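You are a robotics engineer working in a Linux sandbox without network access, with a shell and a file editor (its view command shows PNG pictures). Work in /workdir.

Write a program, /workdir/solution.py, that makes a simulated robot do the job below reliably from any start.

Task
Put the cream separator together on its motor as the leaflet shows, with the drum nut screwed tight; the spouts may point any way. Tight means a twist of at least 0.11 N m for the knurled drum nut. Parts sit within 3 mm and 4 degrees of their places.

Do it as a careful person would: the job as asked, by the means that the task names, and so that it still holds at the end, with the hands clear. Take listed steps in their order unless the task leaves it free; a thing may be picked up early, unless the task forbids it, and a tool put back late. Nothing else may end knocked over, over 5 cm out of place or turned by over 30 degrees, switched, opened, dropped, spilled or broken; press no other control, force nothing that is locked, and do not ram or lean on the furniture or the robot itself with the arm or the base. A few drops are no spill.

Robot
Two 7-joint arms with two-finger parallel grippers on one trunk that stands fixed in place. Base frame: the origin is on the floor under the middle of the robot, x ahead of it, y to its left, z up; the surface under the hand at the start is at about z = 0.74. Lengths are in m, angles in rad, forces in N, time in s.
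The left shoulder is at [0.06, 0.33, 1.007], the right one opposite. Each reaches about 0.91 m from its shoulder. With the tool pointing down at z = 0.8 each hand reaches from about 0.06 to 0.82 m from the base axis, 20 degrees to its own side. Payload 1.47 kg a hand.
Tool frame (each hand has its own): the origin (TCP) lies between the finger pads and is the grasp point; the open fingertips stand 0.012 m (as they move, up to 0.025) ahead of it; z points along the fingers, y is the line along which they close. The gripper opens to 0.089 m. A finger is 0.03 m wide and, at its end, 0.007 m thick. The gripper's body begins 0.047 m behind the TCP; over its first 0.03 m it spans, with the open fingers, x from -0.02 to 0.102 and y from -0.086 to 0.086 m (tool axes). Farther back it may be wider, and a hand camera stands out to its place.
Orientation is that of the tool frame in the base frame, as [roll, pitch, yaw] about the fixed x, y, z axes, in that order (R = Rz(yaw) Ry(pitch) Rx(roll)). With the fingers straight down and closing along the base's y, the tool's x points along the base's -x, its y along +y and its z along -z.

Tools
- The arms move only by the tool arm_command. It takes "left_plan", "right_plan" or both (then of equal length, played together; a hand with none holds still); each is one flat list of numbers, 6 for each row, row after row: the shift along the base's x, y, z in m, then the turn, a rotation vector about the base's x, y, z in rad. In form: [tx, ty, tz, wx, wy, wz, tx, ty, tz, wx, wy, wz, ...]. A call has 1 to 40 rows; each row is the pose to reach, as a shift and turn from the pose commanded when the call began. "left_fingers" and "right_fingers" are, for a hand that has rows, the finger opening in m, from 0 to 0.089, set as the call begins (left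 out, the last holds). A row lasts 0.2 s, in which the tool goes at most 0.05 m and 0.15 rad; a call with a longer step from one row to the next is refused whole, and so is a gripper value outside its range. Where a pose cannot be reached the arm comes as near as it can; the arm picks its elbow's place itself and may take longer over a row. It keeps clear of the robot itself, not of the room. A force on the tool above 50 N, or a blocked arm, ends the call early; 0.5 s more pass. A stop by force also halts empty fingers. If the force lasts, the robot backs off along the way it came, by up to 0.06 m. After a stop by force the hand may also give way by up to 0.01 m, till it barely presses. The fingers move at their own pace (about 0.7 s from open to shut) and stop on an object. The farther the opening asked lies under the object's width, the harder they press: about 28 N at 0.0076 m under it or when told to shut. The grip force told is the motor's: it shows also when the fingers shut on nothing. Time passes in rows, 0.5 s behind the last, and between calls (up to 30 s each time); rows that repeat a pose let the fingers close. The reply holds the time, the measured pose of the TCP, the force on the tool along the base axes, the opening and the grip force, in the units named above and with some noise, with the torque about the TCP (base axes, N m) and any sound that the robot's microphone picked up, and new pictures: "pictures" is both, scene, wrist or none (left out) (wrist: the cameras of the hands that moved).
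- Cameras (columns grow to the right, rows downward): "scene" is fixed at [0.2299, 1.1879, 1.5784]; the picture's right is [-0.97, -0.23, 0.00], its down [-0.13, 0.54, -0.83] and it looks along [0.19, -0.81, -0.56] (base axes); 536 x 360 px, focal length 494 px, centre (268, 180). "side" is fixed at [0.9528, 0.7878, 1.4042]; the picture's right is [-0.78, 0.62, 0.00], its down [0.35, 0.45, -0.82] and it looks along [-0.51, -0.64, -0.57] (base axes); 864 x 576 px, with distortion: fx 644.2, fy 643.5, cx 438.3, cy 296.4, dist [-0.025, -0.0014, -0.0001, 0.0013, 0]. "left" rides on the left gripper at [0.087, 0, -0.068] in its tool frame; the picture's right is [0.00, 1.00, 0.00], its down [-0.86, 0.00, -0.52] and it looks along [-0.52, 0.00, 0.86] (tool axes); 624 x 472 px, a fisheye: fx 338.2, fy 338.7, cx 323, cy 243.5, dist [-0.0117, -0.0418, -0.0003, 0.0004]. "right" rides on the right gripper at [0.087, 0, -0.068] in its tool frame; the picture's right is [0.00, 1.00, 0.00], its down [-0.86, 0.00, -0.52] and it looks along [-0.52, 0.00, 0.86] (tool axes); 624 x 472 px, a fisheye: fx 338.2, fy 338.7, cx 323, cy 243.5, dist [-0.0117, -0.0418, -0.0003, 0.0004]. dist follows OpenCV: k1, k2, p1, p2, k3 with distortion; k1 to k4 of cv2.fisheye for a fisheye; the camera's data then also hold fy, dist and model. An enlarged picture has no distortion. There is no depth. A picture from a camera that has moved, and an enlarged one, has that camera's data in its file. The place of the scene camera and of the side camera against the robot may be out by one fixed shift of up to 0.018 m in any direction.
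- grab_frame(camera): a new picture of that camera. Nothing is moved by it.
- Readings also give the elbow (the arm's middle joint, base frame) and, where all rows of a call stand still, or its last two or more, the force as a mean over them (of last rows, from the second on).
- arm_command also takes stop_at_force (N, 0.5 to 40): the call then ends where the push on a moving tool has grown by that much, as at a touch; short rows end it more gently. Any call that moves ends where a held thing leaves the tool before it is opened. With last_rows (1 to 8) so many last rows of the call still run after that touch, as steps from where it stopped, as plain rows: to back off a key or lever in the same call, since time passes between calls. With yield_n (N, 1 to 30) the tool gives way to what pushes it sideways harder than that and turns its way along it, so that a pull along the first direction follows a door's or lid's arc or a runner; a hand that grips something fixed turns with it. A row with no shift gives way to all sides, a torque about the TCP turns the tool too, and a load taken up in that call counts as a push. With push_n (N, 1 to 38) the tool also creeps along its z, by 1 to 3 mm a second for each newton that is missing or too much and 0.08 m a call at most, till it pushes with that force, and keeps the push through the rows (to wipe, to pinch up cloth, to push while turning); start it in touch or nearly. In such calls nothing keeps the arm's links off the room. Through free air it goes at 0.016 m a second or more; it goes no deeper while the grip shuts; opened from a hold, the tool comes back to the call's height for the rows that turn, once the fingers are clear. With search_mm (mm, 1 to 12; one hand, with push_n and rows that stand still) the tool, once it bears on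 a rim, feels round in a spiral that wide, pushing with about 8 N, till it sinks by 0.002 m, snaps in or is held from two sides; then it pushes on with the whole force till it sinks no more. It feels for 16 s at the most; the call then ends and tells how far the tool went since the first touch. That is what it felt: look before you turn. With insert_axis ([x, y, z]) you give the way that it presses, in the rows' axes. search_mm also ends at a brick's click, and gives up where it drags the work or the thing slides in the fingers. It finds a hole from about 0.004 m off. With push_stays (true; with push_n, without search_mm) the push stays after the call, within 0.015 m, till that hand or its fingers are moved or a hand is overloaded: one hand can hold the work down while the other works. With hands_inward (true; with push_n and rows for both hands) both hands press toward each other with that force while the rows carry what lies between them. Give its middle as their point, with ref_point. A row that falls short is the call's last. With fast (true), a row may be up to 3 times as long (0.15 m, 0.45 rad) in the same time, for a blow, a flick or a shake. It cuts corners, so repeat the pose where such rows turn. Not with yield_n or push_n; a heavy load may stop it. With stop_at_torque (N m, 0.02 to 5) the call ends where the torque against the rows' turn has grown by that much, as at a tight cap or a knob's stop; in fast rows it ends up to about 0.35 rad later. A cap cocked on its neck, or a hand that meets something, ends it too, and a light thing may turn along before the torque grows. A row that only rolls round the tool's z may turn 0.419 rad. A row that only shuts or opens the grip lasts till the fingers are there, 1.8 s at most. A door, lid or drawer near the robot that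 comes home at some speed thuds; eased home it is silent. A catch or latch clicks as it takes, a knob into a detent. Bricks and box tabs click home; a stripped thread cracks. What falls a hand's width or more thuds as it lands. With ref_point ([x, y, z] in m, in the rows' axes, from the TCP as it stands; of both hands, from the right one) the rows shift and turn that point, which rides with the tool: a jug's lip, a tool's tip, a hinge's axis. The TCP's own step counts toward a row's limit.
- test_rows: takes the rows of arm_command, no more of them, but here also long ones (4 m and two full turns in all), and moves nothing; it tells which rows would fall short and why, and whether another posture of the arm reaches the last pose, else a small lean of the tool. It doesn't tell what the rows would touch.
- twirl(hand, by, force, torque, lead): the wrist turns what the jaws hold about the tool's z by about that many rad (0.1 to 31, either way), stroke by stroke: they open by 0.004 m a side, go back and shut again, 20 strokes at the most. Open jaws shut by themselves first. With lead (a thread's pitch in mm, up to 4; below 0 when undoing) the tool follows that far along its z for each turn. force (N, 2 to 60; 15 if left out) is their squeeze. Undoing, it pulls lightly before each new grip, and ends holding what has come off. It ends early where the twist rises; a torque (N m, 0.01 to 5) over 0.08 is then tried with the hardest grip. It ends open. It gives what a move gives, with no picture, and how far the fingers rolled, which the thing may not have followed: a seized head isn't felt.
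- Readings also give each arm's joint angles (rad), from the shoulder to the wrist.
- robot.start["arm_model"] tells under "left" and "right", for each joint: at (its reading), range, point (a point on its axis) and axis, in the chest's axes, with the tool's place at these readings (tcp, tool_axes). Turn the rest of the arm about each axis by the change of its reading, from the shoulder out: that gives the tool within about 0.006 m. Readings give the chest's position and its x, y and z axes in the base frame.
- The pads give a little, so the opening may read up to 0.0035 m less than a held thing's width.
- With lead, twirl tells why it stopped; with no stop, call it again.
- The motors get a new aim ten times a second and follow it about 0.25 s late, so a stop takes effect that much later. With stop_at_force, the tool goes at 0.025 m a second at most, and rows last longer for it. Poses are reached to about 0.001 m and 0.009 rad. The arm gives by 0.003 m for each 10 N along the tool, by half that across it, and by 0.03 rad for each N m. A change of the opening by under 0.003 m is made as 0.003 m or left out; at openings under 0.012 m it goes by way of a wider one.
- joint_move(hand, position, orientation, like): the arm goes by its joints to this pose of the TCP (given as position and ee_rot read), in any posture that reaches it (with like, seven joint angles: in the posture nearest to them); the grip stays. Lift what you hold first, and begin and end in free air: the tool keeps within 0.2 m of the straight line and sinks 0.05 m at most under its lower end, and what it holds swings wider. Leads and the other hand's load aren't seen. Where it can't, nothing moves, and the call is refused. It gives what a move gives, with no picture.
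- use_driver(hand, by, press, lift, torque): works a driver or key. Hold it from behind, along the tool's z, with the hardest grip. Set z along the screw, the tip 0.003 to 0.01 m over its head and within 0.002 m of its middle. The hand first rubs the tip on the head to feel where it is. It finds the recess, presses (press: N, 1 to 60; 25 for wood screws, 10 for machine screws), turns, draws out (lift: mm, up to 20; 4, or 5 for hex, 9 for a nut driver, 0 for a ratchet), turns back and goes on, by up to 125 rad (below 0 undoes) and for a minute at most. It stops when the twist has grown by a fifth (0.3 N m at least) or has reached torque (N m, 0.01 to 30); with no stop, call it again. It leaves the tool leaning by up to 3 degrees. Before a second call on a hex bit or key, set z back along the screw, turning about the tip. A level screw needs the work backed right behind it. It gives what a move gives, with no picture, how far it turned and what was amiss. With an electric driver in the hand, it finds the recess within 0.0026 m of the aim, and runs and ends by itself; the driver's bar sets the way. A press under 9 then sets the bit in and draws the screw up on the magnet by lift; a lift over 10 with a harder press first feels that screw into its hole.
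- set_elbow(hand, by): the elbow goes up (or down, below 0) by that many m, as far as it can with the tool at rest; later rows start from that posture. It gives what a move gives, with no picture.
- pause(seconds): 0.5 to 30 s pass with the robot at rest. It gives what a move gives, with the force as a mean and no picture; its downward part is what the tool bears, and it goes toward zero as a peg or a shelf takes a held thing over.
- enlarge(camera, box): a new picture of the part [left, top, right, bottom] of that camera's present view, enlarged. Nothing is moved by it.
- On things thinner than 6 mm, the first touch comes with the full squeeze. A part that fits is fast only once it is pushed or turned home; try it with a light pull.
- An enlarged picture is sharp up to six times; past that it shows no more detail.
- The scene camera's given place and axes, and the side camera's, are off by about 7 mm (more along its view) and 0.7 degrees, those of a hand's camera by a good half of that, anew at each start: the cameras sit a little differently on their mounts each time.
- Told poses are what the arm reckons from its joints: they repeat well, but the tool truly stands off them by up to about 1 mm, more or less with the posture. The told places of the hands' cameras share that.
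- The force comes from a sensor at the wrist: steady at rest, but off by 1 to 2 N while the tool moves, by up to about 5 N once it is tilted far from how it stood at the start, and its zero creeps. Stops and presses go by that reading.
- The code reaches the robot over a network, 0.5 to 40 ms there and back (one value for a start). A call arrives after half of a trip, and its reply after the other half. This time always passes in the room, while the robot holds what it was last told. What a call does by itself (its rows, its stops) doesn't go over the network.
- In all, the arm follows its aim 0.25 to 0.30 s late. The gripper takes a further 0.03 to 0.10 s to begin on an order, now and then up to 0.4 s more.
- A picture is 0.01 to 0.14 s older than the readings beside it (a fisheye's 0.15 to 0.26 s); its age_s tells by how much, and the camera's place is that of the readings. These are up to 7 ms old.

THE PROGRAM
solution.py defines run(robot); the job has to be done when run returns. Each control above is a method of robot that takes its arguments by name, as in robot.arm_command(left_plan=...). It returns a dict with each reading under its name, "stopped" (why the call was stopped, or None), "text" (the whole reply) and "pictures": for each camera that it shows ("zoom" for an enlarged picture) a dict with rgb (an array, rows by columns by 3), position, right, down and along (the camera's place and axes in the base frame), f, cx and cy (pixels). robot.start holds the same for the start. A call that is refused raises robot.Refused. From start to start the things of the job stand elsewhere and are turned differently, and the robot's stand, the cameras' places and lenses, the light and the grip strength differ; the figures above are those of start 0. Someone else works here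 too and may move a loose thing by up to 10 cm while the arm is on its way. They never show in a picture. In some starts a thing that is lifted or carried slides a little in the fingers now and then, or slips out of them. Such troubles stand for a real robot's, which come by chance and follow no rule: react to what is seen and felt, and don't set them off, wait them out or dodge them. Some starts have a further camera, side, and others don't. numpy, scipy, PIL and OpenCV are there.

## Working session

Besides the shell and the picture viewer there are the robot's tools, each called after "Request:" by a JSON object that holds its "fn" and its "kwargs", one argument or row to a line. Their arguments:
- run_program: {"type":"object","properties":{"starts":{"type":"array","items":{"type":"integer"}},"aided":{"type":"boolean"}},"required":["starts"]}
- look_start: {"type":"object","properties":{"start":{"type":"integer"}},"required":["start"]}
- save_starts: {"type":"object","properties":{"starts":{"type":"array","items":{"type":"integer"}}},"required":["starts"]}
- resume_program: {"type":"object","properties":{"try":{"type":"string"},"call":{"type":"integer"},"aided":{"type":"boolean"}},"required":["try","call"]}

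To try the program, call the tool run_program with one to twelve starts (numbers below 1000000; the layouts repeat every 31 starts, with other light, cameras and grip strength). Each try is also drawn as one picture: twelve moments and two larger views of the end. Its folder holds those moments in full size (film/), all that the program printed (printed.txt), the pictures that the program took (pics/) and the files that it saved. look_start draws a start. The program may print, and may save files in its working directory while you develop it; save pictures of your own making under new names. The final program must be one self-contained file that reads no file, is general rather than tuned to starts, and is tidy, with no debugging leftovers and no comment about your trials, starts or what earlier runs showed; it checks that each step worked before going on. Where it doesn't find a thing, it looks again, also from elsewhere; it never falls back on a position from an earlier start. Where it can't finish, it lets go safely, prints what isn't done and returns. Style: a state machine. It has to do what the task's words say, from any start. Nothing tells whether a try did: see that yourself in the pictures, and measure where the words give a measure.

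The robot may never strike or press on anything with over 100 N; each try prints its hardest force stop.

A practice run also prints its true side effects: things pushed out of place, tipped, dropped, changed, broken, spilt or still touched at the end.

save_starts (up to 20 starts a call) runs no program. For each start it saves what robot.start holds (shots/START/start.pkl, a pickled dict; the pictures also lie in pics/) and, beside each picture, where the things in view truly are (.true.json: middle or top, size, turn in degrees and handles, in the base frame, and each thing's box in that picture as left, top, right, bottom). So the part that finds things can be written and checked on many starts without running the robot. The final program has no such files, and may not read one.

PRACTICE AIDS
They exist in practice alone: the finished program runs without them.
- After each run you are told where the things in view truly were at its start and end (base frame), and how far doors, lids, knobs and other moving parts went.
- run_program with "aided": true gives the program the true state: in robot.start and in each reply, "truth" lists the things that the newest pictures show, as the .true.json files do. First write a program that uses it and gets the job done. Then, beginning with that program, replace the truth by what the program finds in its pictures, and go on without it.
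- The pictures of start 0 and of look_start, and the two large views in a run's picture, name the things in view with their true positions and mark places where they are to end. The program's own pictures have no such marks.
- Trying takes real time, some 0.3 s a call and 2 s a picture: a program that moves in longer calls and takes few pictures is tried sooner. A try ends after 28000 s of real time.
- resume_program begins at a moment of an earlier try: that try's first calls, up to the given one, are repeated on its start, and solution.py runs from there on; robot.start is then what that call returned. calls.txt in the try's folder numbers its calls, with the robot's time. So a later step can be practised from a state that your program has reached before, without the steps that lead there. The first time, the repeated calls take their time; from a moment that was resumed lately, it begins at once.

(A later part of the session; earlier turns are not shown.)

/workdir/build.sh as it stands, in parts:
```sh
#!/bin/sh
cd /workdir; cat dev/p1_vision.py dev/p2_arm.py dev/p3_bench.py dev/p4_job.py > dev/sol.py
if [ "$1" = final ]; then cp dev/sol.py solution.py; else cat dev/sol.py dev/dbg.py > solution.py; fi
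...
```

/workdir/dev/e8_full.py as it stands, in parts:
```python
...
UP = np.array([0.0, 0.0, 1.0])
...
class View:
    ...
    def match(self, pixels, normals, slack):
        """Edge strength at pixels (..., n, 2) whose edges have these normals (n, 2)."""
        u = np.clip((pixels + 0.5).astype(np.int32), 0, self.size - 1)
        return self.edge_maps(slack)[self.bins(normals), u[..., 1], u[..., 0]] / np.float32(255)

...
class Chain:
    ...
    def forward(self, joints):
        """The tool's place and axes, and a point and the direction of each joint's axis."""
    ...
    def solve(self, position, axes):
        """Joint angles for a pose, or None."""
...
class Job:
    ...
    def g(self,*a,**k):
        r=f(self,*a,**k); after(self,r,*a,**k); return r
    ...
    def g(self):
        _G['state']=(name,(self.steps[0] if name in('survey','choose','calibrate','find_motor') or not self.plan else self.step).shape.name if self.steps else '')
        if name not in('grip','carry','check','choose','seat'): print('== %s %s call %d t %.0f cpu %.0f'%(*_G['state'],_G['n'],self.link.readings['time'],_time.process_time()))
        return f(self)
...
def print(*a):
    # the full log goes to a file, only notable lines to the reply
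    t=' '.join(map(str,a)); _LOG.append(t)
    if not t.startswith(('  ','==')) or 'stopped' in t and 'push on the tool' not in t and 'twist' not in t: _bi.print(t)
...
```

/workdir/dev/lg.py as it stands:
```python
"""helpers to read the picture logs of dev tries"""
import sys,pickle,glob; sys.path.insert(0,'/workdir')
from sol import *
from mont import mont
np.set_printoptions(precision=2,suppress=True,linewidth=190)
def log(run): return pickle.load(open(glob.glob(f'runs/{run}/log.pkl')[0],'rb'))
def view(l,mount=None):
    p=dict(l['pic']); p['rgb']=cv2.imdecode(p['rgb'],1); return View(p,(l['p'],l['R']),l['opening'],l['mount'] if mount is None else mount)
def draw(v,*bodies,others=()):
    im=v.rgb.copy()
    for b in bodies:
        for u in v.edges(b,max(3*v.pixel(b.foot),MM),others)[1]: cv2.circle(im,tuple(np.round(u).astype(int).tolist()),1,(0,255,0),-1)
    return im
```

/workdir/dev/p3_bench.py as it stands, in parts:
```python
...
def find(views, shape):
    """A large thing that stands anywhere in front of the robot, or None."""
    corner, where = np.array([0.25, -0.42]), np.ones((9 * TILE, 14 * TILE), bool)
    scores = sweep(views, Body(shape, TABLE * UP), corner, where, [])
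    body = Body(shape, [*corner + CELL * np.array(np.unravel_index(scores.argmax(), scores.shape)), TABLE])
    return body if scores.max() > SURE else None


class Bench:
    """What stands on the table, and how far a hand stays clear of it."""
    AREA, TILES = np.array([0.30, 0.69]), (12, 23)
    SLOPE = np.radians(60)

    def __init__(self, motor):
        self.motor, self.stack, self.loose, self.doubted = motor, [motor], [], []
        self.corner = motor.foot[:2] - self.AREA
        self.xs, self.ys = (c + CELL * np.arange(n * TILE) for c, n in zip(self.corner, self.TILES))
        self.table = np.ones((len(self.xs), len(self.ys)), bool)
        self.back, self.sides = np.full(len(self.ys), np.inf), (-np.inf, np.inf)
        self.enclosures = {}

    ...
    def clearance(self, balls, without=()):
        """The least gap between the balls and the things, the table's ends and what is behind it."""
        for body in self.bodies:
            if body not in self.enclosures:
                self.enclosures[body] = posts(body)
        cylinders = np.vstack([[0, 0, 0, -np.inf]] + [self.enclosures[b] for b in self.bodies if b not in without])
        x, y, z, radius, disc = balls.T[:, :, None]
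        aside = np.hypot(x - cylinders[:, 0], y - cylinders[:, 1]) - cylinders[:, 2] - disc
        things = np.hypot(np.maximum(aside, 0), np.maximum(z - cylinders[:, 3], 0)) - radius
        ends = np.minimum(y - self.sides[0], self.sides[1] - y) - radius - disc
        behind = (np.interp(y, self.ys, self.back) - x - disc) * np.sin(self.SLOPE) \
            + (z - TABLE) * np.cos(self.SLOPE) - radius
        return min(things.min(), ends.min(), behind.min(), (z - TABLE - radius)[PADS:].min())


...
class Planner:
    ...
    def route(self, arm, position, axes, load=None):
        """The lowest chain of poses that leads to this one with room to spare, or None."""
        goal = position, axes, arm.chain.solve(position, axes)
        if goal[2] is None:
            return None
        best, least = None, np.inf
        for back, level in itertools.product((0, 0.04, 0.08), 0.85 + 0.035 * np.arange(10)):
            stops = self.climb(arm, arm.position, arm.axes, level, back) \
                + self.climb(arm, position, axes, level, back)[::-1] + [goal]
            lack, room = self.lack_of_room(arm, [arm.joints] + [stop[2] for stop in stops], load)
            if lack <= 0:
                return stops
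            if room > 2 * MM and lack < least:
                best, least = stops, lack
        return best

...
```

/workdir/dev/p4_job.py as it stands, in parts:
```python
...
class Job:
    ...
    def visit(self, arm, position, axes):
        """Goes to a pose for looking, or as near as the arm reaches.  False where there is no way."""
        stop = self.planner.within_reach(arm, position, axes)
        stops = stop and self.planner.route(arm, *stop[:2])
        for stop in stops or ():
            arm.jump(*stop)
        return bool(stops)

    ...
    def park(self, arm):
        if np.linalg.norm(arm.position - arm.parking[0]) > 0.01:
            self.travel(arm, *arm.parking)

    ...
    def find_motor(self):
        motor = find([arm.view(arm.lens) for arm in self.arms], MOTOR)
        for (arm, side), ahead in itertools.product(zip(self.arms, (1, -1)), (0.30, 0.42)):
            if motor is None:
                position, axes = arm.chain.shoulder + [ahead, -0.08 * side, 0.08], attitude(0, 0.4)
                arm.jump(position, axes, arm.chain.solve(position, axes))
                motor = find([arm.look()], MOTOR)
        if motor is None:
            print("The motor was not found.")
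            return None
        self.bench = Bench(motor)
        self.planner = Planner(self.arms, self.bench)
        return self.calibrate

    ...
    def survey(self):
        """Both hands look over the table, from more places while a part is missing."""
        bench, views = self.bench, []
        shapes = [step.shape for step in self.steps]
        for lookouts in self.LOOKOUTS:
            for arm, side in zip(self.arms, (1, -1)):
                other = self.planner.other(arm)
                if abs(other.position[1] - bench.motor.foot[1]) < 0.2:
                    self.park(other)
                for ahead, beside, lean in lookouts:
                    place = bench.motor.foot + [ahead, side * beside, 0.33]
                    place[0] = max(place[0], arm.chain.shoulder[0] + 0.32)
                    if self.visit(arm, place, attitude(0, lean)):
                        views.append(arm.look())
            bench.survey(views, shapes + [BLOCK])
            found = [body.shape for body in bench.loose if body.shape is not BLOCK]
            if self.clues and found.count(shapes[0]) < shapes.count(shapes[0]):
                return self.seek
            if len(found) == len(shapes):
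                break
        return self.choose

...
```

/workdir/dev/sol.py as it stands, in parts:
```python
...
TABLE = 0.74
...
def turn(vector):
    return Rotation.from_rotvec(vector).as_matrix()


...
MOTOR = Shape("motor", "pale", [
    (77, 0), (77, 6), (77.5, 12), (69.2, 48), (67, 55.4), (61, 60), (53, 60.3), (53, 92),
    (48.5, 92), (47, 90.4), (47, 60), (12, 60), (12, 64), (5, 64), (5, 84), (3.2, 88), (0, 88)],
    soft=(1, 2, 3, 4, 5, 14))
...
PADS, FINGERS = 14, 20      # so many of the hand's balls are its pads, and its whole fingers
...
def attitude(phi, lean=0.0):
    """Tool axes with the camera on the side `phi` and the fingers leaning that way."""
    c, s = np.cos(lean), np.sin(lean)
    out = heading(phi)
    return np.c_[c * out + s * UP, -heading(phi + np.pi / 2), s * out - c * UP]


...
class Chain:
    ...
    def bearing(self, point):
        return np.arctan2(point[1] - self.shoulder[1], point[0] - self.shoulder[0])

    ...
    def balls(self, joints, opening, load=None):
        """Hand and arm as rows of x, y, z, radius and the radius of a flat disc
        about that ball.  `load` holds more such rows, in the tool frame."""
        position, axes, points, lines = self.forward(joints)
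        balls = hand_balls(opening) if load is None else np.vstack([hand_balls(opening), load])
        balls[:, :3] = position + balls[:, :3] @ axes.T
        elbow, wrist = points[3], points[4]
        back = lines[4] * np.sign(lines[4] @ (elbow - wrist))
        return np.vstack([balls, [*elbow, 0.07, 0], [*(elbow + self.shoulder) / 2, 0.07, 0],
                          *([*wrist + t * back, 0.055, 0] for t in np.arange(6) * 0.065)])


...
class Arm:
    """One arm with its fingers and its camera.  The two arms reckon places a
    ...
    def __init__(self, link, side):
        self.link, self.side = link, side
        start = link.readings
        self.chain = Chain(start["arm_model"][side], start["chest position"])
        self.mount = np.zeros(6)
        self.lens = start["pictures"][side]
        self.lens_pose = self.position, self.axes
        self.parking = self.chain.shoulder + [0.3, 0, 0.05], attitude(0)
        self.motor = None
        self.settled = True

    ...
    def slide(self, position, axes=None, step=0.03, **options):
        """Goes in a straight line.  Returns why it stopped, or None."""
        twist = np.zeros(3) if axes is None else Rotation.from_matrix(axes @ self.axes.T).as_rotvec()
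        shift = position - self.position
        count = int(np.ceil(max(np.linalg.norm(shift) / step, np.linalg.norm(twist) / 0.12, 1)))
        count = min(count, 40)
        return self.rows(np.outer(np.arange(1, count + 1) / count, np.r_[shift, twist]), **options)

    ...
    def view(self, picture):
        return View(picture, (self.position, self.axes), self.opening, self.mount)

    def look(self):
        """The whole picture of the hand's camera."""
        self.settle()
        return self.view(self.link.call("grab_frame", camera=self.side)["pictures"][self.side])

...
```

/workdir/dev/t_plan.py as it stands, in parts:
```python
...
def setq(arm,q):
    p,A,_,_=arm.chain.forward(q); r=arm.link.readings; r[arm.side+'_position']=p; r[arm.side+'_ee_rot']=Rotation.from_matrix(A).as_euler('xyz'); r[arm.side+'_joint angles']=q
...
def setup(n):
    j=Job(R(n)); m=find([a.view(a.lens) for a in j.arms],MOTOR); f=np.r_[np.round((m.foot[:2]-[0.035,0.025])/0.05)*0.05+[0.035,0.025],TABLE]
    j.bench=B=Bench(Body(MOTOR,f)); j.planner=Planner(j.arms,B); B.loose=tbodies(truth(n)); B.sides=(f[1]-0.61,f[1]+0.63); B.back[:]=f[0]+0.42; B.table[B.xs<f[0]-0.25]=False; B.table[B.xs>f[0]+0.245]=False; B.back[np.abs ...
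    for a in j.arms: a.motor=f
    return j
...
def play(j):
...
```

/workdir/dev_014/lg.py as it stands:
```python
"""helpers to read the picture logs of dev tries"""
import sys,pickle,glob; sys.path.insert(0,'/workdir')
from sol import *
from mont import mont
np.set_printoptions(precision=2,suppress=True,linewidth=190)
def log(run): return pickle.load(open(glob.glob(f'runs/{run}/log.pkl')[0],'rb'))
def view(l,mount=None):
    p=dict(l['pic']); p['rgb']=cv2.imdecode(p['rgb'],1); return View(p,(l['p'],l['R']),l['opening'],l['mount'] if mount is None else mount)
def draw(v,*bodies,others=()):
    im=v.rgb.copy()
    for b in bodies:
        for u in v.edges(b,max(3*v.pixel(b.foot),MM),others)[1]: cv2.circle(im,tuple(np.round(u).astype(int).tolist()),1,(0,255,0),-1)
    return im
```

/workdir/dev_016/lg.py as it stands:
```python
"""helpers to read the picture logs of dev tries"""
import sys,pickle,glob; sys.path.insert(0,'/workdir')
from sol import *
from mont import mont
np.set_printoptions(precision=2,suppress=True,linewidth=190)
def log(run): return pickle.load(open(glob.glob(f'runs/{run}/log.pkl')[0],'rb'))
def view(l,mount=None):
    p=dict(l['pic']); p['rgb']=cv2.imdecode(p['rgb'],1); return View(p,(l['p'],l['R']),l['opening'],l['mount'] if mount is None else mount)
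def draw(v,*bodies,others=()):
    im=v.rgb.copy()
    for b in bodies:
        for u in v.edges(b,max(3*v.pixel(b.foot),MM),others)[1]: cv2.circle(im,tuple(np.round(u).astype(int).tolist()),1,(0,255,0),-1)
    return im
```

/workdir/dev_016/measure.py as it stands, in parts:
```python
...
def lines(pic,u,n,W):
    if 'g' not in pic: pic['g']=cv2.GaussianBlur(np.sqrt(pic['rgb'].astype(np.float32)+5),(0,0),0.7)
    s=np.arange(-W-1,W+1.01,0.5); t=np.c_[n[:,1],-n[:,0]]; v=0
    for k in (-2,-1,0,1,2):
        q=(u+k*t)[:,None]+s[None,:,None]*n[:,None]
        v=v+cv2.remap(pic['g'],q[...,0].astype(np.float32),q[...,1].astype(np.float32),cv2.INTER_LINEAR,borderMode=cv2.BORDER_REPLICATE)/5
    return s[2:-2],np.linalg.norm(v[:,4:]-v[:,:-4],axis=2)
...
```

View /workdir/runs/017_start1/film.png

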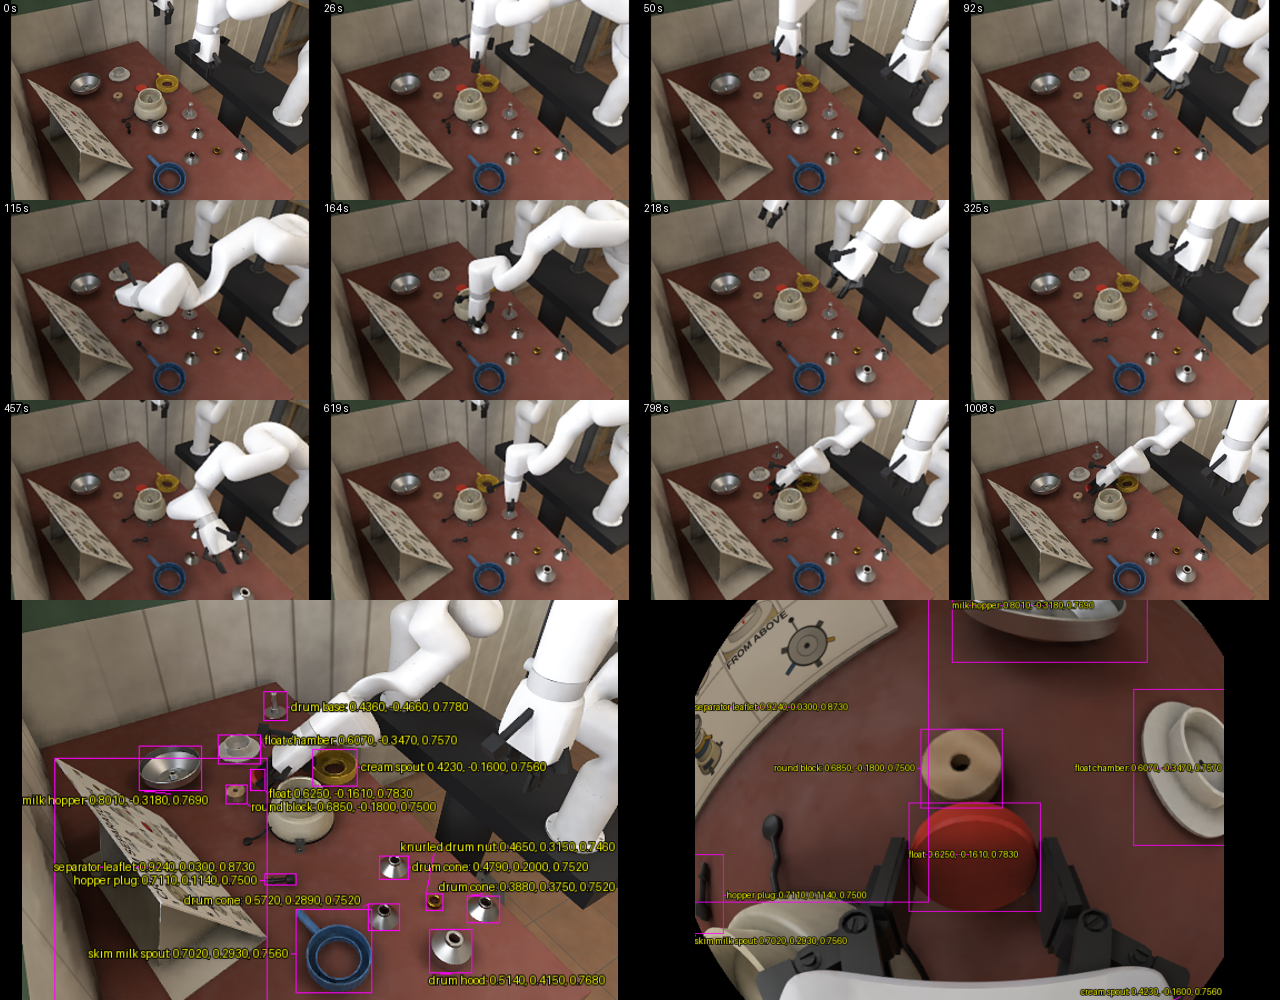

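```bash
cd /workdir && for n in 2 5; do echo "=========== $n"; grep -v "^   [a-z].*tilt 0.0 sc 0.[7-9].*tilt 0 \|sides" runs/017_start$n/full.txt | sed -n '/DROPPED/,$p' | cut -c1-200 | head -48; done
```

```text
=========== 2
DROPPED motor drum nut [625.   -0.1 905.2] tilt 0.0 sc 0.00 -> true [687. -14.] foot 736 tilt 143 yaw -169.0
carry: the drum nut has left the fingers
== recover drum nut call 213 t 321 cpu 57
== revisit drum nut call 214 t 322 cpu 57
   seen drum nut [583.8 -27.4 861.2] tilt 2.0 sc 0.00 err [-2.12 -1.73 -7.83] true [687. -14.] foot 736 tilt 143 yaw -169.0
== survey drum nut call 218 t 328 cpu 58
   drum nut [689.  -18.4 740. ] tilt 0.0 sc 0.79 true [687. -14.] foot 736 tilt 143 yaw -169.0
the hopper plug has to be stood elsewhere first
   plan right lean 0.3 side 0 phi 0.4 0.4
== approach hopper plug call 231 t 342 cpu 79
   found sc 0.88 hopper plug [758.6 -63.3 739.7] tilt 0.0 sc 0.00 true [758. -62.] foot 740 tilt 0 yaw 123.0
== set_down hopper plug call 243 t 378 cpu 80
   held hopper plug [758.  -62.8 784.1] tilt 1.6 sc 0.81 slid(tool) [-0.47 -0.59 -0.05] open 21.8 true [758. -62.] foot 785 tilt 1 yaw 123.0
   held hopper plug [ 595.  -265.1  791.3] tilt 0.4 sc 0.81 slid(tool) [ 0.85 -0.39 -0.68] open 21.8 true [ 595. -264.] foot 791 tilt 0 yaw 126.0
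   let go at hopper plug [ 595.5 -265.4  739.9] tilt 0.2 sc 0.00 seat 917
choose: there is no way to take the drum nut
== recover hopper plug call 253 t 391 cpu 82
== survey drum nut call 254 t 394 cpu 82
   drum nut [689.8 -19.3 740.1] tilt 0.0 sc 0.79 true [687. -14.] foot 736 tilt 143 yaw -169.0
choose: there is no way to take the drum nut
== recover hopper plug call 266 t 404 cpu 103
== survey drum nut call 267 t 425 cpu 103
   drum nut [689.2 -18.9 740. ] tilt 0.0 sc 0.78 true [687. -14.] foot 736 tilt 143 yaw -169.0
choose: there is no way to take the drum nut
== recover hopper plug call 279 t 436 cpu 123
== survey drum nut call 280 t 456 cpu 123
   drum nut [689.1 -19.  740. ] tilt 0.0 sc 0.74 true [687. -14.] foot 736 tilt 143 yaw -169.0
choose: there is no way to take the drum nut
== recover hopper plug call 292 t 466 cpu 143
== survey drum nut call 293 t 487 cpu 143
   drum nut [689.3 -19.2 740. ] tilt 0.0 sc 0.79 true [687. -14.] foot 736 tilt 143 yaw -169.0
choose: there is no way to take the drum nut
== recover hopper plug call 305 t 498 cpu 161
== survey drum nut call 306 t 516 cpu 161
   drum nut [689.6 -18.  740. ] tilt 0.0 sc 0.81 true [687. -14.] foot 736 tilt 143 yaw -169.0
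choose: there is no way to take the drum nut
== recover hopper plug call 318 t 526 cpu 181
== survey drum nut call 319 t 547 cpu 181
   drum nut [689.5 -19.1 740. ] tilt 0.0 sc 0.77 true [687. -14.] foot 736 tilt 143 yaw -169.0
choose: there is no way to take the drum nut
== recover hopper plug call 331 t 557 cpu 198
== survey drum nut call 332 t 576 cpu 198
   drum nut [689.2 -18.9 740. ] tilt 0.0 sc 0.80 true [687. -14.] foot 736 tilt 143 yaw -169.0
choose: there is no way to take the drum nut
== recover hopper plug call 344 t 586 cpu 217
== survey drum nut call 345 t 606 cpu 217
   drum nut [689.1 -19.1 740. ] tilt 0.0 sc 0.77 true [687. -14.] foot 736 tilt 143 yaw -169.0
choose: there is no way to take the drum nut
=========== 5
DROPPED motor drum cone [643.   -7.5 904.9] tilt 0.1 sc 0.00 -> true [758. -34.] foot 725 tilt 127 yaw -146.0
carry: the drum cone has left the fingers
== recover drum cone call 93 t 138 cpu 32
== revisit drum cone call 94 t 139 cpu 32
   seen drum cone [583.4 -22.6 809.5] tilt 5.4 sc 0.00 err [-0.88  0.3  -4.5 ] true [758. -34.] foot 725 tilt 127 yaw -146.0
== survey drum cone call 98 t 145 cpu 32
   drum cone [428.7 249.2 740. ] tilt 0.0 sc 0.59 true [401. 170.] foot 740 tilt 0 yaw -166.0
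   plan left lean 0.15 side 0 phi 0.0 -0.3
== approach drum cone call 137 t 232 cpu 146
   found sc 0.83 drum cone [753.2 125.7 740.3] tilt 0.0 sc 0.00 true [753. 127.] foot 740 tilt 0 yaw -124.0
   held drum cone [585.7 -26.3 900.4] tilt 0.1 sc 0.85 slid(tool) [ 0.53  0.43 -0.32] open 26.0 true [585. -25.] foot 900 tilt 0 yaw -142.0
   let go at drum cone [585.9 -25.5 814.9] tilt 0.1 sc 0.00 seat 814
   seen drum cone [585.7 -25.6 814.4] tilt 0.3 sc 0.77 err [ 0.3  -0.06  0.38] true [585. -25.] foot 814 tilt 0 yaw -142.0
   plan left lean 0 side 0 phi -0.4 -0.6
== approach drum cone call 161 t 296 cpu 148
   found sc 0.88 drum cone [401.6 169.3 740.1] tilt 0.0 sc 0.00 true [401. 170.] foot 740 tilt 0 yaw -166.0
   let go at drum cone [586.4 -25.8 824.4] tilt 0.1 sc 0.00 seat 824
   seen drum cone [586.3 -25.5 824.1] tilt 0.2 sc 0.77 err [0.86 0.02 0.1 ] true [585. -25.] foot 814 tilt 0 yaw -142.0
   plan left lean 0 side 0 phi -0.2 -0.3
== approach drum cone call 185 t 328 cpu 149
     locate sc 0.26 [ 6.1  -2.74 -1.04] tilt 0.7
approach: the drum cone is not under the hand
== recover drum cone call 192 t 334 cpu 149
== survey drum cone call 193 t 335 cpu 149
   drum cone [906.2 151.7 740. ] tilt 0.0 sc 0.52 true [758. -34.] foot 725 tilt 127 yaw -146.0
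the drum hood has to be stood elsewhere first
   plan left lean 0.42 side 0 phi -1.0 -0.7
== approach drum hood call 205 t 346 cpu 174
approach: something is no longer where it was seen
== recover drum hood call 210 t 377 cpu 174
== survey drum cone call 211 t 378 cpu 174
   drum cone [906.6 151.3 740. ] tilt 0.0 sc 0.51 true [758. -34.] foot 725 tilt 127 yaw -146.0
the drum hood has to be stood elsewhere first
   plan right lean 0.52 side 0 phi 0.5 0.5
== approach drum hood call 223 t 389 cpu 200
   found sc 0.87 drum hood [768.1  23.1 739.3] tilt 0.0 sc 0.00 true [769.  21.] foot 740 tilt 0 yaw 69.0
== set_down drum hood call 235 t 428 cpu 200
   held drum hood [767.4  24.5 784.9] tilt 0.4 sc 0.86 slid(tool) [ 0.46 -0.45 -0.6 ] open 30.4 true [769.  23.] foot 785 tilt 0 yaw 69.0
   held drum hood [675.  176.1 790.6] tilt 0.2 sc 0.85 slid(tool) [ 0.54  0.49 -0.43] open 30.4 true [676. 174.] foot 791 tilt 0 yaw 65.0
   let go at drum hood [674.6 175.  740.1] tilt 0.4 sc 0.00 seat 812
the drum hood has to be stood elsewhere first
   plan left lean 0 side 0 phi 0.4 0.1
== approach drum hood call 245 t 441 cpu 203
   found sc 0.86 drum hood [675.9 173.  739.5] tilt 0.0 sc 0.00 true [676. 174.] foot 740 tilt 0 yaw 64.0
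== set_down drum hood call 257 t 456 cpu 204
   held drum hood [675.1 175.5 790. ] tilt 0.1 sc 0.84 slid(tool) [ 0.05  0.16 -0.44] open 30.4 true [675. 176.] foot 790 tilt 0 yaw 64.0
   let go at drum hood [674.2 175.8 739.5] tilt 0.1 sc 0.00 seat 812
the drum hood has to be stood elsewhere first
```

```bash
cd /workdir && for n in 6 7; do echo "=========== $n"; grep -v "^   [a-z].*tilt 0.0 sc 0.[7-9].*tilt 0 \|sides" runs/017_start$n/full.txt | sed -n '/DROPPED.*plug/,$p' | cut -c1-200 | head -50; done; echo; echo "survey scores, true vs false"; cat runs/01[3467]*/full.txt runs/01[34]*/printed.txt 2>/dev/null | grep -E "^   (drum|milk|cream|skim|float|hopper|round)" | python3 -c "
import sys,re,collections,numpy as np
d=collections.defaultdict(list)
for l in sys.stdin:
    m=re.match(r'\s+([a-z ]+) \[\s*(\S+)\s+(\S+)\s+\S+\s*\] tilt \S+ sc (\S+).*?(?:true \[\s*(\S+)\s+(\S+?)\s*\] foot \S+ tilt (\S+).*)?$',l.rstrip())
    if not m or not m[5]: continue
    e=np.hypot(float(m[2])-float(m[5]),float(m[3])-float(m[6])); ok=e<8 and float(m[7])<5
    d[m[1],ok].append(float(m[4]) if ok else (float(m[4]),round(e),m[7]))
for k in sorted(d): print(k,len(d[k]),sorted(d[k])[:6] if k[1] else sorted(d[k])[::-1][:14])
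"
```

```text
=========== 6
DROPPED tilt hopper plug [672.6   2.6 793.5] tilt 52.8 sc 0.00 -> true [ 730. -136.] foot 731 tilt 85 yaw -156.0
carry the hopper plug has left the fingers
== recover hopper plug call 130 t 202 cpu 50
== survey hopper plug call 131 t 203 cpu 50
   drum cone [505.8 336.6 740. ] tilt 0.0 sc 0.69 true [505. 338.] foot 740 tilt 0 yaw 95.0
== seek hopper plug call 144 t 215 cpu 71
seek: hopper plug [ 740.1 -165.2  744. ] tilt 83.6 sc 0.73 [ 730. -135.  748.] true [ 730. -136.] foot 731 tilt 85 yaw -156.0
the milk hopper has to be stood elsewhere first
   plan right lean 0 side 0 phi -0.6 -0.3
== approach milk hopper call 156 t 252 cpu 97
   found sc 0.89 milk hopper [ 740.7 -352.8  739.9] tilt 0.0 sc 0.00 true [ 741. -354.] foot 740 tilt 0 yaw 95.0
== set_down milk hopper call 167 t 291 cpu 97
   held milk hopper [ 740.6 -351.7  822.2] tilt 0.2 sc 0.84 slid(tool) [-0.09 -0.   -0.78] open 22.0 true [ 741. -353.] foot 822 tilt 0 yaw 95.0
   held milk hopper [ 675.1 -334.9  790.6] tilt 0.1 sc 0.83 slid(tool) [ 0.5  -0.71 -0.93] open 22.0 true [ 675. -336.] foot 790 tilt 0 yaw 96.0
   let go at milk hopper [ 674.5 -335.4  740.5] tilt 0.2 sc 0.00 seat 906
the milk hopper has to be stood elsewhere first
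   plan right lean 0 side 0 phi 0.9 0.3
== approach milk hopper call 180 t 306 cpu 100
   found sc 0.84 milk hopper [ 674.9 -335.8  740. ] tilt 0.0 sc 0.00 true [ 675. -337.] foot 740 tilt 0 yaw 97.0
== set_down milk hopper call 191 t 319 cpu 100
   held milk hopper [ 674.1 -335.3  822.5] tilt 0.1 sc 0.83 slid(tool) [ 0.04 -1.07 -0.45] open 21.7 true [ 675. -336.] foot 822 tilt 0 yaw 97.0
   held milk hopper [ 675.1 -335.7  790.2] tilt 0.1 sc 0.85 slid(tool) [-0.33  0.42  0.44] open 21.7 true [ 675. -336.] foot 790 tilt 0 yaw 97.0
   let go at milk hopper [ 674.8 -335.4  740.2] tilt 0.1 sc 0.00 seat 906
the milk hopper has to be stood elsewhere first
   plan right lean 0 side 0 phi -1.2 -0.3
== approach milk hopper call 204 t 334 cpu 102
   found sc 0.91 milk hopper [ 674.7 -334.8  739.9] tilt 0.0 sc 0.00 true [ 675. -336.] foot 740 tilt 0 yaw 96.0
== set_down milk hopper call 216 t 349 cpu 102
   let go at milk hopper [ 674.8 -335.3  739.7] tilt 0.0 sc 0.00 seat 906
the milk hopper has to be stood elsewhere first
   plan right lean 0 side 0 phi 1.5 0.3
== approach milk hopper call 229 t 363 cpu 105
   found sc 0.83 milk hopper [ 674.8 -335.7  739.9] tilt 0.0 sc 0.00 true [ 675. -337.] foot 740 tilt 0 yaw 97.0
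== set_down milk hopper call 241 t 379 cpu 105
   held milk hopper [ 674.3 -335.9  821.9] tilt 0.1 sc 0.87 slid(tool) [-0.01 -0.72  0.6 ] open 21.7 true [ 675. -337.] foot 822 tilt 0 yaw 97.0
   held milk hopper [ 674.7 -335.   790.6] tilt 0.1 sc 0.86 slid(tool) [ 0.05 -0.56  0.28] open 21.7 true [ 675. -336.] foot 790 tilt 0 yaw 97.0
   let go at milk hopper [ 674.6 -335.3  740.8] tilt 0.2 sc 0.00 seat 906
the milk hopper has to be stood elsewhere first
   plan right lean 0 side 0 phi -1.8 -0.3
== approach milk hopper call 254 t 393 cpu 107
   found sc 0.91 milk hopper [ 675.  -335.2  739.9] tilt 0.0 sc 0.00 true [ 675. -336.] foot 740 tilt 0 yaw 97.0
== set_down milk hopper call 266 t 410 cpu 108
   held milk hopper [ 674.9 -334.8  822.5] tilt 0.2 sc 0.91 slid(tool) [-0.55 -1.03 -0.71] open 22.0 true [ 675. -336.] foot 822 tilt 0 yaw 97.0
   held milk hopper [ 674.8 -335.3  789.8] tilt 0.1 sc 0.91 slid(tool) [0.09 0.62 0.9 ] open 22.0 true [ 675. -336.] foot 790 tilt 0 yaw 97.0
   let go at milk hopper [ 675.5 -335.3  740.2] tilt 0.0 sc 0.00 seat 906
the milk hopper has to be stood elsewhere first
   plan right lean 0 side 0 phi 2.1 0.3
== approach milk hopper call 279 t 424 cpu 110
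   found sc 0.85 milk hopper [ 675.3 -335.1  739.6] tilt 0.0 sc 0.00 true [ 676. -336.] foot 740 tilt 0 yaw 97.0
== set_down milk hopper call 291 t 442 cpu 111
=========== 7
DROPPED near hopper plug [515.   91.2 989.1] tilt 0.2 sc 0.00 -> true [438.  45.] foot 733 tilt 85 yaw -66.0
carry: the hopper plug has left the fingers
== recover hopper plug call 482 t 811 cpu 119
== revisit hopper plug call 483 t 812 cpu 119
   seen hopper plug [588.8 127.8 917.4] tilt 1.9 sc 0.00 err [1.95 2.14 0.72] true [438.  45.] foot 733 tilt 85 yaw -66.0
== survey hopper plug call 486 t 816 cpu 119
   hopper plug [ 345.1 -133.3  740. ] tilt 0.0 sc 0.59 true [438.  45.] foot 733 tilt 85 yaw -66.0
   plan left lean 0 side 0 phi -0.7 -0.7
== approach hopper plug call 498 t 828 cpu 124
     locate sc 0.25 [-3.09 -7.06 -0.12] tilt 0.4
approach: the hopper plug is not under the hand
== recover hopper plug call 505 t 839 cpu 124
== survey hopper plug call 506 t 840 cpu 124
== seek hopper plug call 519 t 854 cpu 129
seek: None None true [438.  45.] foot 733 tilt 85 yaw -66.0
== seek hopper plug call 531 t 874 cpu 142
seek: None None true [438.  45.] foot 733 tilt 85 yaw -66.0
== seek hopper plug call 542 t 903 cpu 179
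seek: hopper plug [411.6  32.4 744.9] tilt 83.2 sc 0.65 [440.  46. 749.] true [438.  45.] foot 733 tilt 85 yaw -66.0
the hopper plug has to be stood elsewhere first
   plan left lean -0.4 side -1 phi 3.6 3.6
== approach hopper plug call 553 t 948 cpu 210
   found sc 0.79 hopper plug [413.1  32.4 744.8] tilt 84.8 sc 0.79 true [438.  45.] foot 733 tilt 85 yaw -66.0
== set_down hopper plug call 566 t 992 cpu 210
   held hopper plug [411.5  31.9 831.2] tilt 84.9 sc 0.77 slid(tool) [ 0.29  0.29 -1.24] open 21.5 true [437.  45.] foot 818 tilt 85 yaw -66.0
   held hopper plug [425.3 341.6 801.3] tilt 47.9 sc 0.81 slid(tool) [ 0.79 -0.92 -0.08] open 21.1 true [433. 361.] foot 792 tilt 48 yaw -31.0
   let go at hopper plug [424.7 342.1 748.9] tilt 48.6 sc 0.00 seat 740
== survey hopper plug call 577 t 1007 cpu 212
== seek hopper plug call 589 t 1018 cpu 216
seek: hopper plug [417.4 328.  745.6] tilt 84.5 sc 0.78 [430. 357. 749.] true [429. 355.] foot 733 tilt 85 yaw -26.0
the hopper plug has to be stood elsewhere first
   plan left lean -0.2 side 0 phi 1.1 1.1
== approach hopper plug call 601 t 1038 cpu 234
   found sc 0.76 hopper plug [416.9 326.8 744.7] tilt 84.6 sc 0.76 true [429. 355.] foot 733 tilt 85 yaw -26.0
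== set_down hopper plug call 613 t 1070 cpu 234
   held hopper plug [418.1 327.5 830.4] tilt 84.5 sc 0.80 slid(tool) [ 0.67  0.46 -1.31] open 21.8 true [429. 355.] foot 817 tilt 85 yaw -26.0
   held hopper plug [435.2 364.6 787. ] tilt 1.8 sc 0.80 slid(tool) [-2.61  0.    2.32] open 21.5 true [434. 364.] foot 787 tilt 2 yaw -58.0
   let go at hopper plug [434.  363.4 739.9] tilt 2.8 sc 0.00 seat 740
   plan left lean 0 side 0 phi 0.1 -0.1
== approach hopper plug call 629 t 1092 cpu 235
   found sc 0.81 hopper plug [432.6 363.5 739.6] tilt 0.0 sc 0.00 true [432. 363.] foot 740 tilt 0 yaw -58.0
   held hopper plug [585.9 125.9 984.2] tilt 1.1 sc 0.81 slid(tool) [-0.15  0.15 -0.64] open 21.5 true [585. 126.] foot 984 tilt 1 yaw -68.0
   held hopper plug [587.3 125.7 973.6] tilt 0.1 sc 0.82 slid(tool) [-0.08 -0.04 -0.63] open 21.5 true [586. 125.] foot 973 tilt 0 yaw -68.0
   let go at hopper plug [586.3 125.6 928.2] tilt 0.4 sc 0.00 seat 917
== press hopper plug call 655 t 1126 cpu 237
   seen hopper plug [586.1 125.9 927.9] tilt 0.5 sc 0.82 err [-0.73  0.23 -0.24] true [585. 124.] foot 928 tilt 0 yaw -68.0
   seen hopper plug [585.5 126.4 915.8] tilt 0.2 sc 0.85 err [-1.3   0.69 -0.91] true [585. 125.] foot 916 tilt 0 yaw -68.0
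== centre hopper plug call 684 t 1150 cpu 238
   let go at hopper plug [586.7 126.  915.9] tilt 0.2 sc 0.00 seat 917
   seen hopper plug [587.  127.  916.1] tilt 0.3 sc 0.84 err [ 0.21  1.24 -0.59] true [586. 126.] foot 916 tilt 0 yaw -68.0

survey scores, true vs false
('cream spout', True) 93 [0.79, 0.8, 0.8, 0.8, 0.81, 0.81]
('drum base', np.False_) 8 [(0.56, 724, '112'), (0.55, 724, '112'), (0.54, 724, '112'), (0.54, 358, '112'), (0.53, 724, '112'), (0.53, 724, '112'), (0.51, 581, '112'), (0.51, 358, '112')]
('drum base', True) 57 [0.68, 0.68, 0.68, 0.68, 0.68, 0.69]
('drum cone', np.False_) 7 [(0.61, 98, '0'), (0.6, 96, '0'), (0.59, 84, '0'), (0.58, 98, '0'), (0.56, 122, '0'), (0.52, 238, '127'), (0.51, 238, '127')]
('drum cone', True) 210 [0.63, 0.65, 0.67, 0.68, 0.68, 0.68]
('drum hood', np.False_) 2 [(0.51, 338, '0'), (0.5, 306, '0')]
('drum hood', True) 70 [0.76, 0.76, 0.77, 0.77, 0.77, 0.78]
('drum nut', False) 9 [(0.81, 5, '143'), (0.8, 5, '143'), (0.79, 6, '143'), (0.79, 6, '143'), (0.79, 5, '143'), (0.78, 5, '143'), (0.77, 6, '143'), (0.77, 6, '143'), (0.74, 5, '143')]
('drum nut', True) 74 [0.73, 0.74, 0.74, 0.74, 0.75, 0.75]
('float', True) 95 [0.77, 0.77, 0.78, 0.78, 0.79, 0.79]
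('float chamber', True) 93 [0.76, 0.76, 0.77, 0.77, 0.78, 0.79]
('hopper plug', np.False_) 10 [(0.71, 25, '85'), (0.64, 138, '85'), (0.63, 150, '85'), (0.59, 201, '85'), (0.59, 158, '85'), (0.58, 147, '85'), (0.58, 21, '85'), (0.56, 391, '85'), (0.56, 153, '85'), (0.54, 390, '85')]
('hopper plug', True) 92 [0.68, 0.68, 0.7, 0.72, 0.72, 0.73]
('milk hopper', True) 102 [0.76, 0.77, 0.78, 0.78, 0.81, 0.81]
('round block', True) 109 [0.81, 0.81, 0.82, 0.82, 0.83, 0.83]
('skim milk spout', True) 93 [0.75, 0.76, 0.76, 0.77, 0.77, 0.78]
```

```bash
cd /workdir && python3 - <<'E'
import sys; sys.path.insert(0,'dev')
from t_plan import *
from lg import log
np.set_printoptions(precision=3,suppress=True,linewidth=200)
L=log('017_start1'); j=setup(1); a=j.arms[0]
for l in L:
    if 155<l['n']<170 and 'p' in l: print(l['n'],l['p'],l['R'][:,2]); last=l if l['state'][0]=='set_down' else last
p=last['p']-0.046*UP; q=a.chain.solve(p,last['R']); print(q); _,_,P,Ln=a.chain.forward(q); print(P,Ln)
for b in j.bench.loose: print(b.shape.name,b.foot)
E
ls runs/017_start1/pics | head -80 | tr '\n' ' '
```

```text
158 [0.722 0.136 0.855] [-0.014  0.102 -0.995]
164 [0.581 0.184 0.842] [ 0.789 -0.515 -0.335]
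[ 0.026  0.872  0.     2.364 -0.538 -1.31  -0.055]
[[0.06  0.33  1.007]
 [0.06  0.33  1.007]
 [0.284 0.324 1.195]
 [0.318 0.323 1.155]
 [0.363 0.322 0.807]
 [0.363 0.322 0.807]
 [0.463 0.262 0.846]] [[ 0.     0.    -1.   ]
 [ 0.026  1.     0.   ]
 [-0.765  0.02  -0.643]
 [ 0.026  1.    -0.   ]
 [ 0.094 -0.002  0.996]
 [ 0.532  0.845 -0.048]
 [-0.789  0.515  0.335]]
drum base [0.443 0.094 0.74 ]
drum cone [0.479 0.2   0.74 ]
drum cone [0.386 0.374 0.74 ]
drum cone [0.572 0.289 0.74 ]
drum hood [0.611 0.11  0.74 ]
skim milk spout [0.698 0.326 0.74 ]
cream spout [ 0.424 -0.136  0.74 ]
float chamber [ 0.607 -0.347  0.74 ]
float [ 0.554 -0.18   0.74 ]
milk hopper [ 0.801 -0.318  0.74 ]
hopper plug [0.732 0.054 0.74 ]
drum nut [0.465 0.315 0.74 ]
round block [ 0.685 -0.18   0.74 ]
000_left.json 000_left.png 000_right.json 000_right.png 000_scene.json 000_scene.png 000_side.json 000_side.png 009_zoom.json 009_zoom.png 012_zoom.json 012_zoom.png 016_zoom.json 016_zoom.png 019_zoom.json 019_zoom.png 024_zoom.json 024_zoom.png 030_zoom.json 030_zoom.png 033_zoom.json 033_zoom.png 037_zoom.json 037_zoom.png 040_zoom.json 040_zoom.png 045_zoom.json 045_zoom.png 050_left.json 050_left.png 054_left.json 054_left.png 057_right.json 057_right.png 061_right.json 061_right.png 068_left.json 068_left.png 069_zoom.json 069_zoom.png 073_zoom.json 073_zoom.png 086_left.json 086_left.png 094_left.json 094_left.png 097_left.json 097_left.png 100_right.json 100_right.png 104_right.json 104_right.png 110_left.json 110_left.png 111_zoom.json 111_zoom.png 115_zoom.json 115_zoom.png 120_zoom.json 120_zoom.png 123_zoom.json 123_zoom.png 134_left.json 134_left.png 137_left.json 137_left.png 140_right.json 140_right.png 144_right.json 144_right.png 149_left.json 149_left.png 152_left.json 152_left.png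 155_right.json 155_right.png 158_right.json 158_right.png 164_left.json 164_left.png 
```

```bash
cd /workdir && python3 - <<'E'
def sub(f,a,b):
    s=open(f).read(); assert s.count(a)==1,(f,a,s.count(a)); open(f,'w').write(s.replace(a,b))
f='dev/p2_arm.py'
sub(f,'''        return np.vstack([balls, [*elbow, 0.07, 0], [*(elbow + self.shoulder) / 2, 0.07, 0],
                          *([*wrist + t * back, 0.055, 0] for t in np.arange(6) * 0.065)])
''','''        forearm = wrist + np.vstack([np.outer([0.04, -0.04], lines[5]), np.outer(np.arange(1, 5) * 0.065, back)])
        return np.vstack([balls, [*elbow, 0.07, 0], [*(elbow + self.shoulder) / 2, 0.07, 0],
                          *([*point, 0.055, 0] for point in forearm)])
''')
sub(f,'[0.3, 0, 0.05], attitude(0)','[0.3, 0, -0.02], attitude(0)')
f='dev/p3_bench.py'
sub(f,'''    SLOPE = np.radians(60)
''','''    SLOPE = np.radians(60)                      # of what rises behind the table
    SHELF = np.array([-0.48, -0.395, 0.67])     # from the motor to the room's wall shelf, which hangs beyond that
''')
sub(f,'''        """The least gap between the balls and the things, the table's ends and what is behind it."""''',
'''        """The least gap between the balls and the things, the table, its ends, what is behind it, and the shelf."""''')
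sub(f,'''        return min(things.min(), ends.min(), behind.min(), (z - TABLE - radius)[PADS:].min())
''','''        shelf = np.linalg.norm(np.maximum((balls[:, :3] - self.motor.foot - self.SHELF) * [1, 1, -1], 0), axis=1)
        return min(things.min(), ends.min(), behind.min(), (shelf - balls[:, 3]).min(),
                   (z - TABLE - radius)[PADS:].min())
''')
sub(f,'''        if goal[2] is None:
            return None
        best, least = None, np.inf
''','''        if goal[2] is None or self.bench.clearance(arm.chain.balls(goal[2], arm.opening, load)) < 0:
            return None
        best, least = None, np.inf
''')
f='dev/p4_job.py'
sub(f,'''        motor = find([arm.view(arm.lens) for arm in self.arms], MOTOR)
        for (arm, side), ahead in itertools.product(zip(self.arms, (1, -1)), (0.30, 0.42)):
            if motor is None:
                position, axes = arm.chain.shoulder + [ahead, -0.08 * side, 0.08], attitude(0, 0.4)
''','''        """Looks for the motor, and brings the hands down to where the forearms pass under the shelf."""
        motor = find([arm.look() for arm in self.arms], MOTOR)
        for arm in self.arms:
            arm.slide(np.r_[arm.position[:2], arm.parking[0][2]])
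        for (arm, side), ahead in itertools.product(zip(self.arms, (1, -1)), (0.30, 0.42)):
            if motor is None:
                position, axes = arm.parking[0] + [ahead - 0.3, -0.08 * side, 0.04], attitude(0, 0.5)
''')
sub(f,'side * beside, 0.33]','side * beside, 0.29]')
E
./build.sh && cat > dev/t_shelf.py <<'E'
"""least true gap to the shelf over all jumps of a whole play"""
import sys; sys.path.insert(0,'/workdir/dev')
from t_plan import *
import sol; sol.print=lambda *a:None
W=[]
def gap(a,q,f):
    b=a.chain.balls(q,0.089); return (np.linalg.norm(np.maximum((b[:,:3]-f-[-0.496,-0.41,0.6775])*[1,1,-1],0),axis=1)-b[:,3]).min()
def jump(s,p,A,q):
    W.append(min(gap(s,x,F) for x in np.linspace(s.joints,q,12))); setq(s,q)
Arm.jump=jump
def down(a):
    q=a.joints; p,A=a.position,a.axes; g=[gap(a,q,F)]
    for z in np.linspace(p[2],a.parking[0][2],20):
        pl,to,P,L=a.chain.forward(q); J=np.c_[np.cross(L,pl-P),L].T
        q=q+np.linalg.pinv(J)@np.r_[np.r_[p[:2],z]-pl,Rotation.from_matrix(A@to.T).as_rotvec()]; g.append(gap(a,q,F))
    e0=a.chain.forward(a.joints)[2][3]; setq(a,q); return '%.0f>%.0f(min %.0f) elbow-wall %.0f>%.0f'%(g[0]*1e3,g[-1]*1e3,min(g)*1e3,(e0[1]-F[1]+0.62)*1e3,(a.chain.forward(q)[2][3][1]-F[1]+0.62)*1e3)
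for n in map(int,sys.argv[1:]):
    j=setup(n); F=j.bench.motor.foot; B=j.bench; down(j.arms[0]); o=[down(j.arms[1])]; loose,sides=B.loose,B.sides; B.loose=[]
    W.clear()
    for a in j.arms: j.park(a)
    o.append('park %.0f'%(min(W)*1e3)); W.clear(); ok=0
    for a in j.arms:
        br=a.chain.bearing(F)
        for *place,phi,lean in j.SIGHTS: ok+=j.visit(a,F+turn(br*UP)@place,attitude(br+phi,lean))
        j.park(a)
    o.append('cal %d %.0f'%(ok,min(W)*1e3)); B.loose=loose
    for lookouts in j.LOOKOUTS:
        W.clear(); ok=0
        for a,side in zip(j.arms,(1,-1)):
            other=j.planner.other(a)
            if abs(other.position[1]-F[1])<0.2: j.park(other)
            for ahead,beside,lean in lookouts:
                place=F+[ahead,side*beside,0.29]; place[0]=max(place[0],a.chain.shoulder[0]+0.32); ok+=j.visit(a,place,attitude(0,lean))
        o.append('sv %d %.0f'%(ok,min(W)*1e3))
    W.clear(); r=play(j); o.append('play %.0f'%(min(W)*1e3))
    print(n,F[:2].round(3),*o,[x for x in r if x[0] in '*S' or x[0]=='B' and int(x[1:])<8],flush=True)
E
export OMP_NUM_THREADS=1; (python3 dev/t_shelf.py $(seq 0 2 30) > /tmp/a.txt &  python3 dev/t_shelf.py $(seq 1 2 30) > /tmp/b.txt; wait); sort -n /tmp/a.txt /tmp/b.txt
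```

```text
0 [0.585 0.025] 54>63(min 54) elbow-wall 161>161 park 33 cal 10 42 sv 4 43 sv 4 44 sv 4 41 play 37 []
1 [ 0.585 -0.025] 46>78(min 46) elbow-wall 179>173 park 42 cal 10 78 sv 4 77 sv 4 74 sv 4 78 play 73 []
2 [ 0.585 -0.025] 63>80(min 63) elbow-wall 169>169 park 42 cal 10 79 sv 4 77 sv 4 75 sv 4 78 play 73 []
3 [0.585 0.125] 43>44(min 43) elbow-wall 152>157 park 26 cal 10 18 sv 4 20 sv 4 26 sv 4 17 play 17 []
4 [0.535 0.075] 30>67(min 30) elbow-wall 95>89 park 40 cal 10 34 sv 4 29 sv 4 35 sv 4 33 play 34 []
5 [ 0.585 -0.025] 48>83(min 48) elbow-wall 150>140 park 46 cal 10 78 sv 4 77 sv 4 74 sv 4 78 play 73 []
6 [0.585 0.025] 63>72(min 63) elbow-wall 136>138 park 35 cal 10 42 sv 4 43 sv 4 44 sv 4 41 play 37 []
7 [0.585 0.125] 44>44(min 44) elbow-wall 175>178 park 24 cal 10 18 sv 4 20 sv 4 26 sv 4 17 play 17 []
8 [0.585 0.125] 2>43(min 2) elbow-wall 166>168 park 25 cal 10 18 sv 4 20 sv 4 26 sv 4 17 play 17 []
9 [0.485 0.025] 96>97(min 96) elbow-wall 159>160 park 58 cal 10 57 sv 4 53 sv 4 54 sv 4 54 play 53 ['SHIFT hopper plug r0.15/1.8 -> [ 0.05 -0.16]']
10 [0.585 0.025] 57>56(min 56) elbow-wall 179>183 park 32 cal 10 42 sv 4 43 sv 4 44 sv 4 41 play 37 []
11 [ 0.585 -0.075] 57>106(min 57) elbow-wall 166>146 park 65 cal 10 119 sv 4 117 sv 4 109 sv 4 115 play 115 []
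12 [0.535 0.025] 75>76(min 75) elbow-wall 149>151 park 38 cal 10 50 sv 4 45 sv 4 51 sv 4 49 play 49 []
13 [0.535 0.075] 45>50(min 45) elbow-wall 148>152 park 37 cal 10 34 sv 4 29 sv 4 35 sv 4 33 play 33 []
15 [0.585 0.025] 50>65(min 50) elbow-wall 158>157 park 34 cal 10 42 sv 4 43 sv 4 44 sv 4 41 play 37 []
17 [ 0.585 -0.075] 47>84(min 47) elbow-wall 217>205 park 58 cal 10 119 sv 4 117 sv 4 109 sv 4 115 play 109 []
19 [0.535 0.025] 64>64(min 64) elbow-wall 201>207 park 40 cal 10 50 sv 4 45 sv 4 51 sv 4 49 play 49 []
21 [0.535 0.075] 51>52(min 51) elbow-wall 192>198 park 36 cal 10 34 sv 4 29 sv 4 35 sv 4 33 play 33 []
23 [ 0.535 -0.075] 42>83(min 42) elbow-wall 220>205 park 73 cal 10 117 sv 4 125 sv 4 116 sv 4 109 play 103 []
25 [0.535 0.125] 38>44(min 38) elbow-wall 160>162 park 36 cal 10 33 sv 4 32 sv 4 35 sv 4 32 play 32 []
27 [0.535 0.125] 42>44(min 42) elbow-wall 157>161 park 36 cal 10 33 sv 4 32 sv 4 35 sv 4 32 play 32 []
29 [0.535 0.025] 86>89(min 86) elbow-wall 113>109 park 39 cal 10 50 sv 4 45 sv 4 51 sv 4 49 play 49 []Traceback (most recent call last):
  File "/workdir/dev/t_shelf.py", line 25, in <module>
    j.park(a)
    ~~~~~~^^^
  File "/workdir/dev/sol.py", line 1523, in park
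    self.travel(arm, *arm.parking)
    ~~~~~~~~~~~^^^^^^^^^^^^^^^^^^^
  File "/workdir/dev/sol.py", line 1495, in travel
    raise Trouble(f"the {arm.side} arm finds no clear way")
sol.Trouble: the right arm finds no clear way
```

```bash
cd /workdir && sed -i 's/\[0.3, 0, -0.02\], attitude(0)/[0.3, 0, -0.05], attitude(0)/' dev/p2_arm.py && sed -i 's/\[ahead - 0.3, -0.08 \* side, 0.04\]/[ahead - 0.3, -0.08 * side, 0.07]/' dev/p4_job.py && ./build.sh && export OMP_NUM_THREADS=1; (python3 dev/t_shelf.py 14 16 18 20 22 > /tmp/a.txt &  python3 dev/t_shelf.py 24 26 28 30 8 3 > /tmp/b.txt; wait); sort -n /tmp/a.txt /tmp/b.txt
```

```text
3 [0.585 0.125] 43>44(min 43) elbow-wall 152>163 park 35 cal 10 26 sv 4 23 sv 4 26 sv 4 24 play 26 []
8 [0.585 0.125] 2>43(min 2) elbow-wall 166>172 park 35 cal 10 27 sv 4 23 sv 4 26 sv 4 25 play 26 []
14 [0.635 0.075] 26>44(min 26) elbow-wall 218>226 park 36 cal 10 18 sv 4 21 sv 4 23 sv 4 19 play 15 []
16 [0.635 0.075] -10>41(min -10) elbow-wall 176>183 park 34 cal 10 19 sv 4 21 sv 4 23 sv 4 19 play 16 []
18 [0.485 0.125] 63>70(min 63) elbow-wall 169>177 park 50 cal 10 49 sv 4 55 sv 4 49 sv 4 50 play 49 []
20 [ 0.535 -0.025] 76>76(min 76) elbow-wall 192>196 park 61 cal 10 81 sv 4 81 sv 4 79 sv 4 75 play 71 []
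22 [0.485 0.025] 105>107(min 105) elbow-wall 101>100 park 64 cal 10 57 sv 4 53 sv 4 54 sv 4 54 play 53 ['SHIFT hopper plug r0/0.2 -> [-0.11 -0.24]']
24 [0.435 0.075] 98>100(min 98) elbow-wall 123>132 park 64 cal 10 61 sv 3 68 sv 4 65 sv 4 61 play 61 []
26 [0.585 0.075] 11>60(min 11) elbow-wall 110>109 park 44 cal 10 29 sv 4 23 sv 4 27 sv 4 26 play 26 []
28 [ 0.585 -0.075] 54>73(min 54) elbow-wall 257>256 park 73 cal 10 119 sv 4 117 sv 4 109 sv 4 115 play 115 []
30 [0.535 0.075] 32>47(min 32) elbow-wall 164>170 park 47 cal 10 44 sv 4 30 sv 4 35 sv 4 42 play 43 []
```

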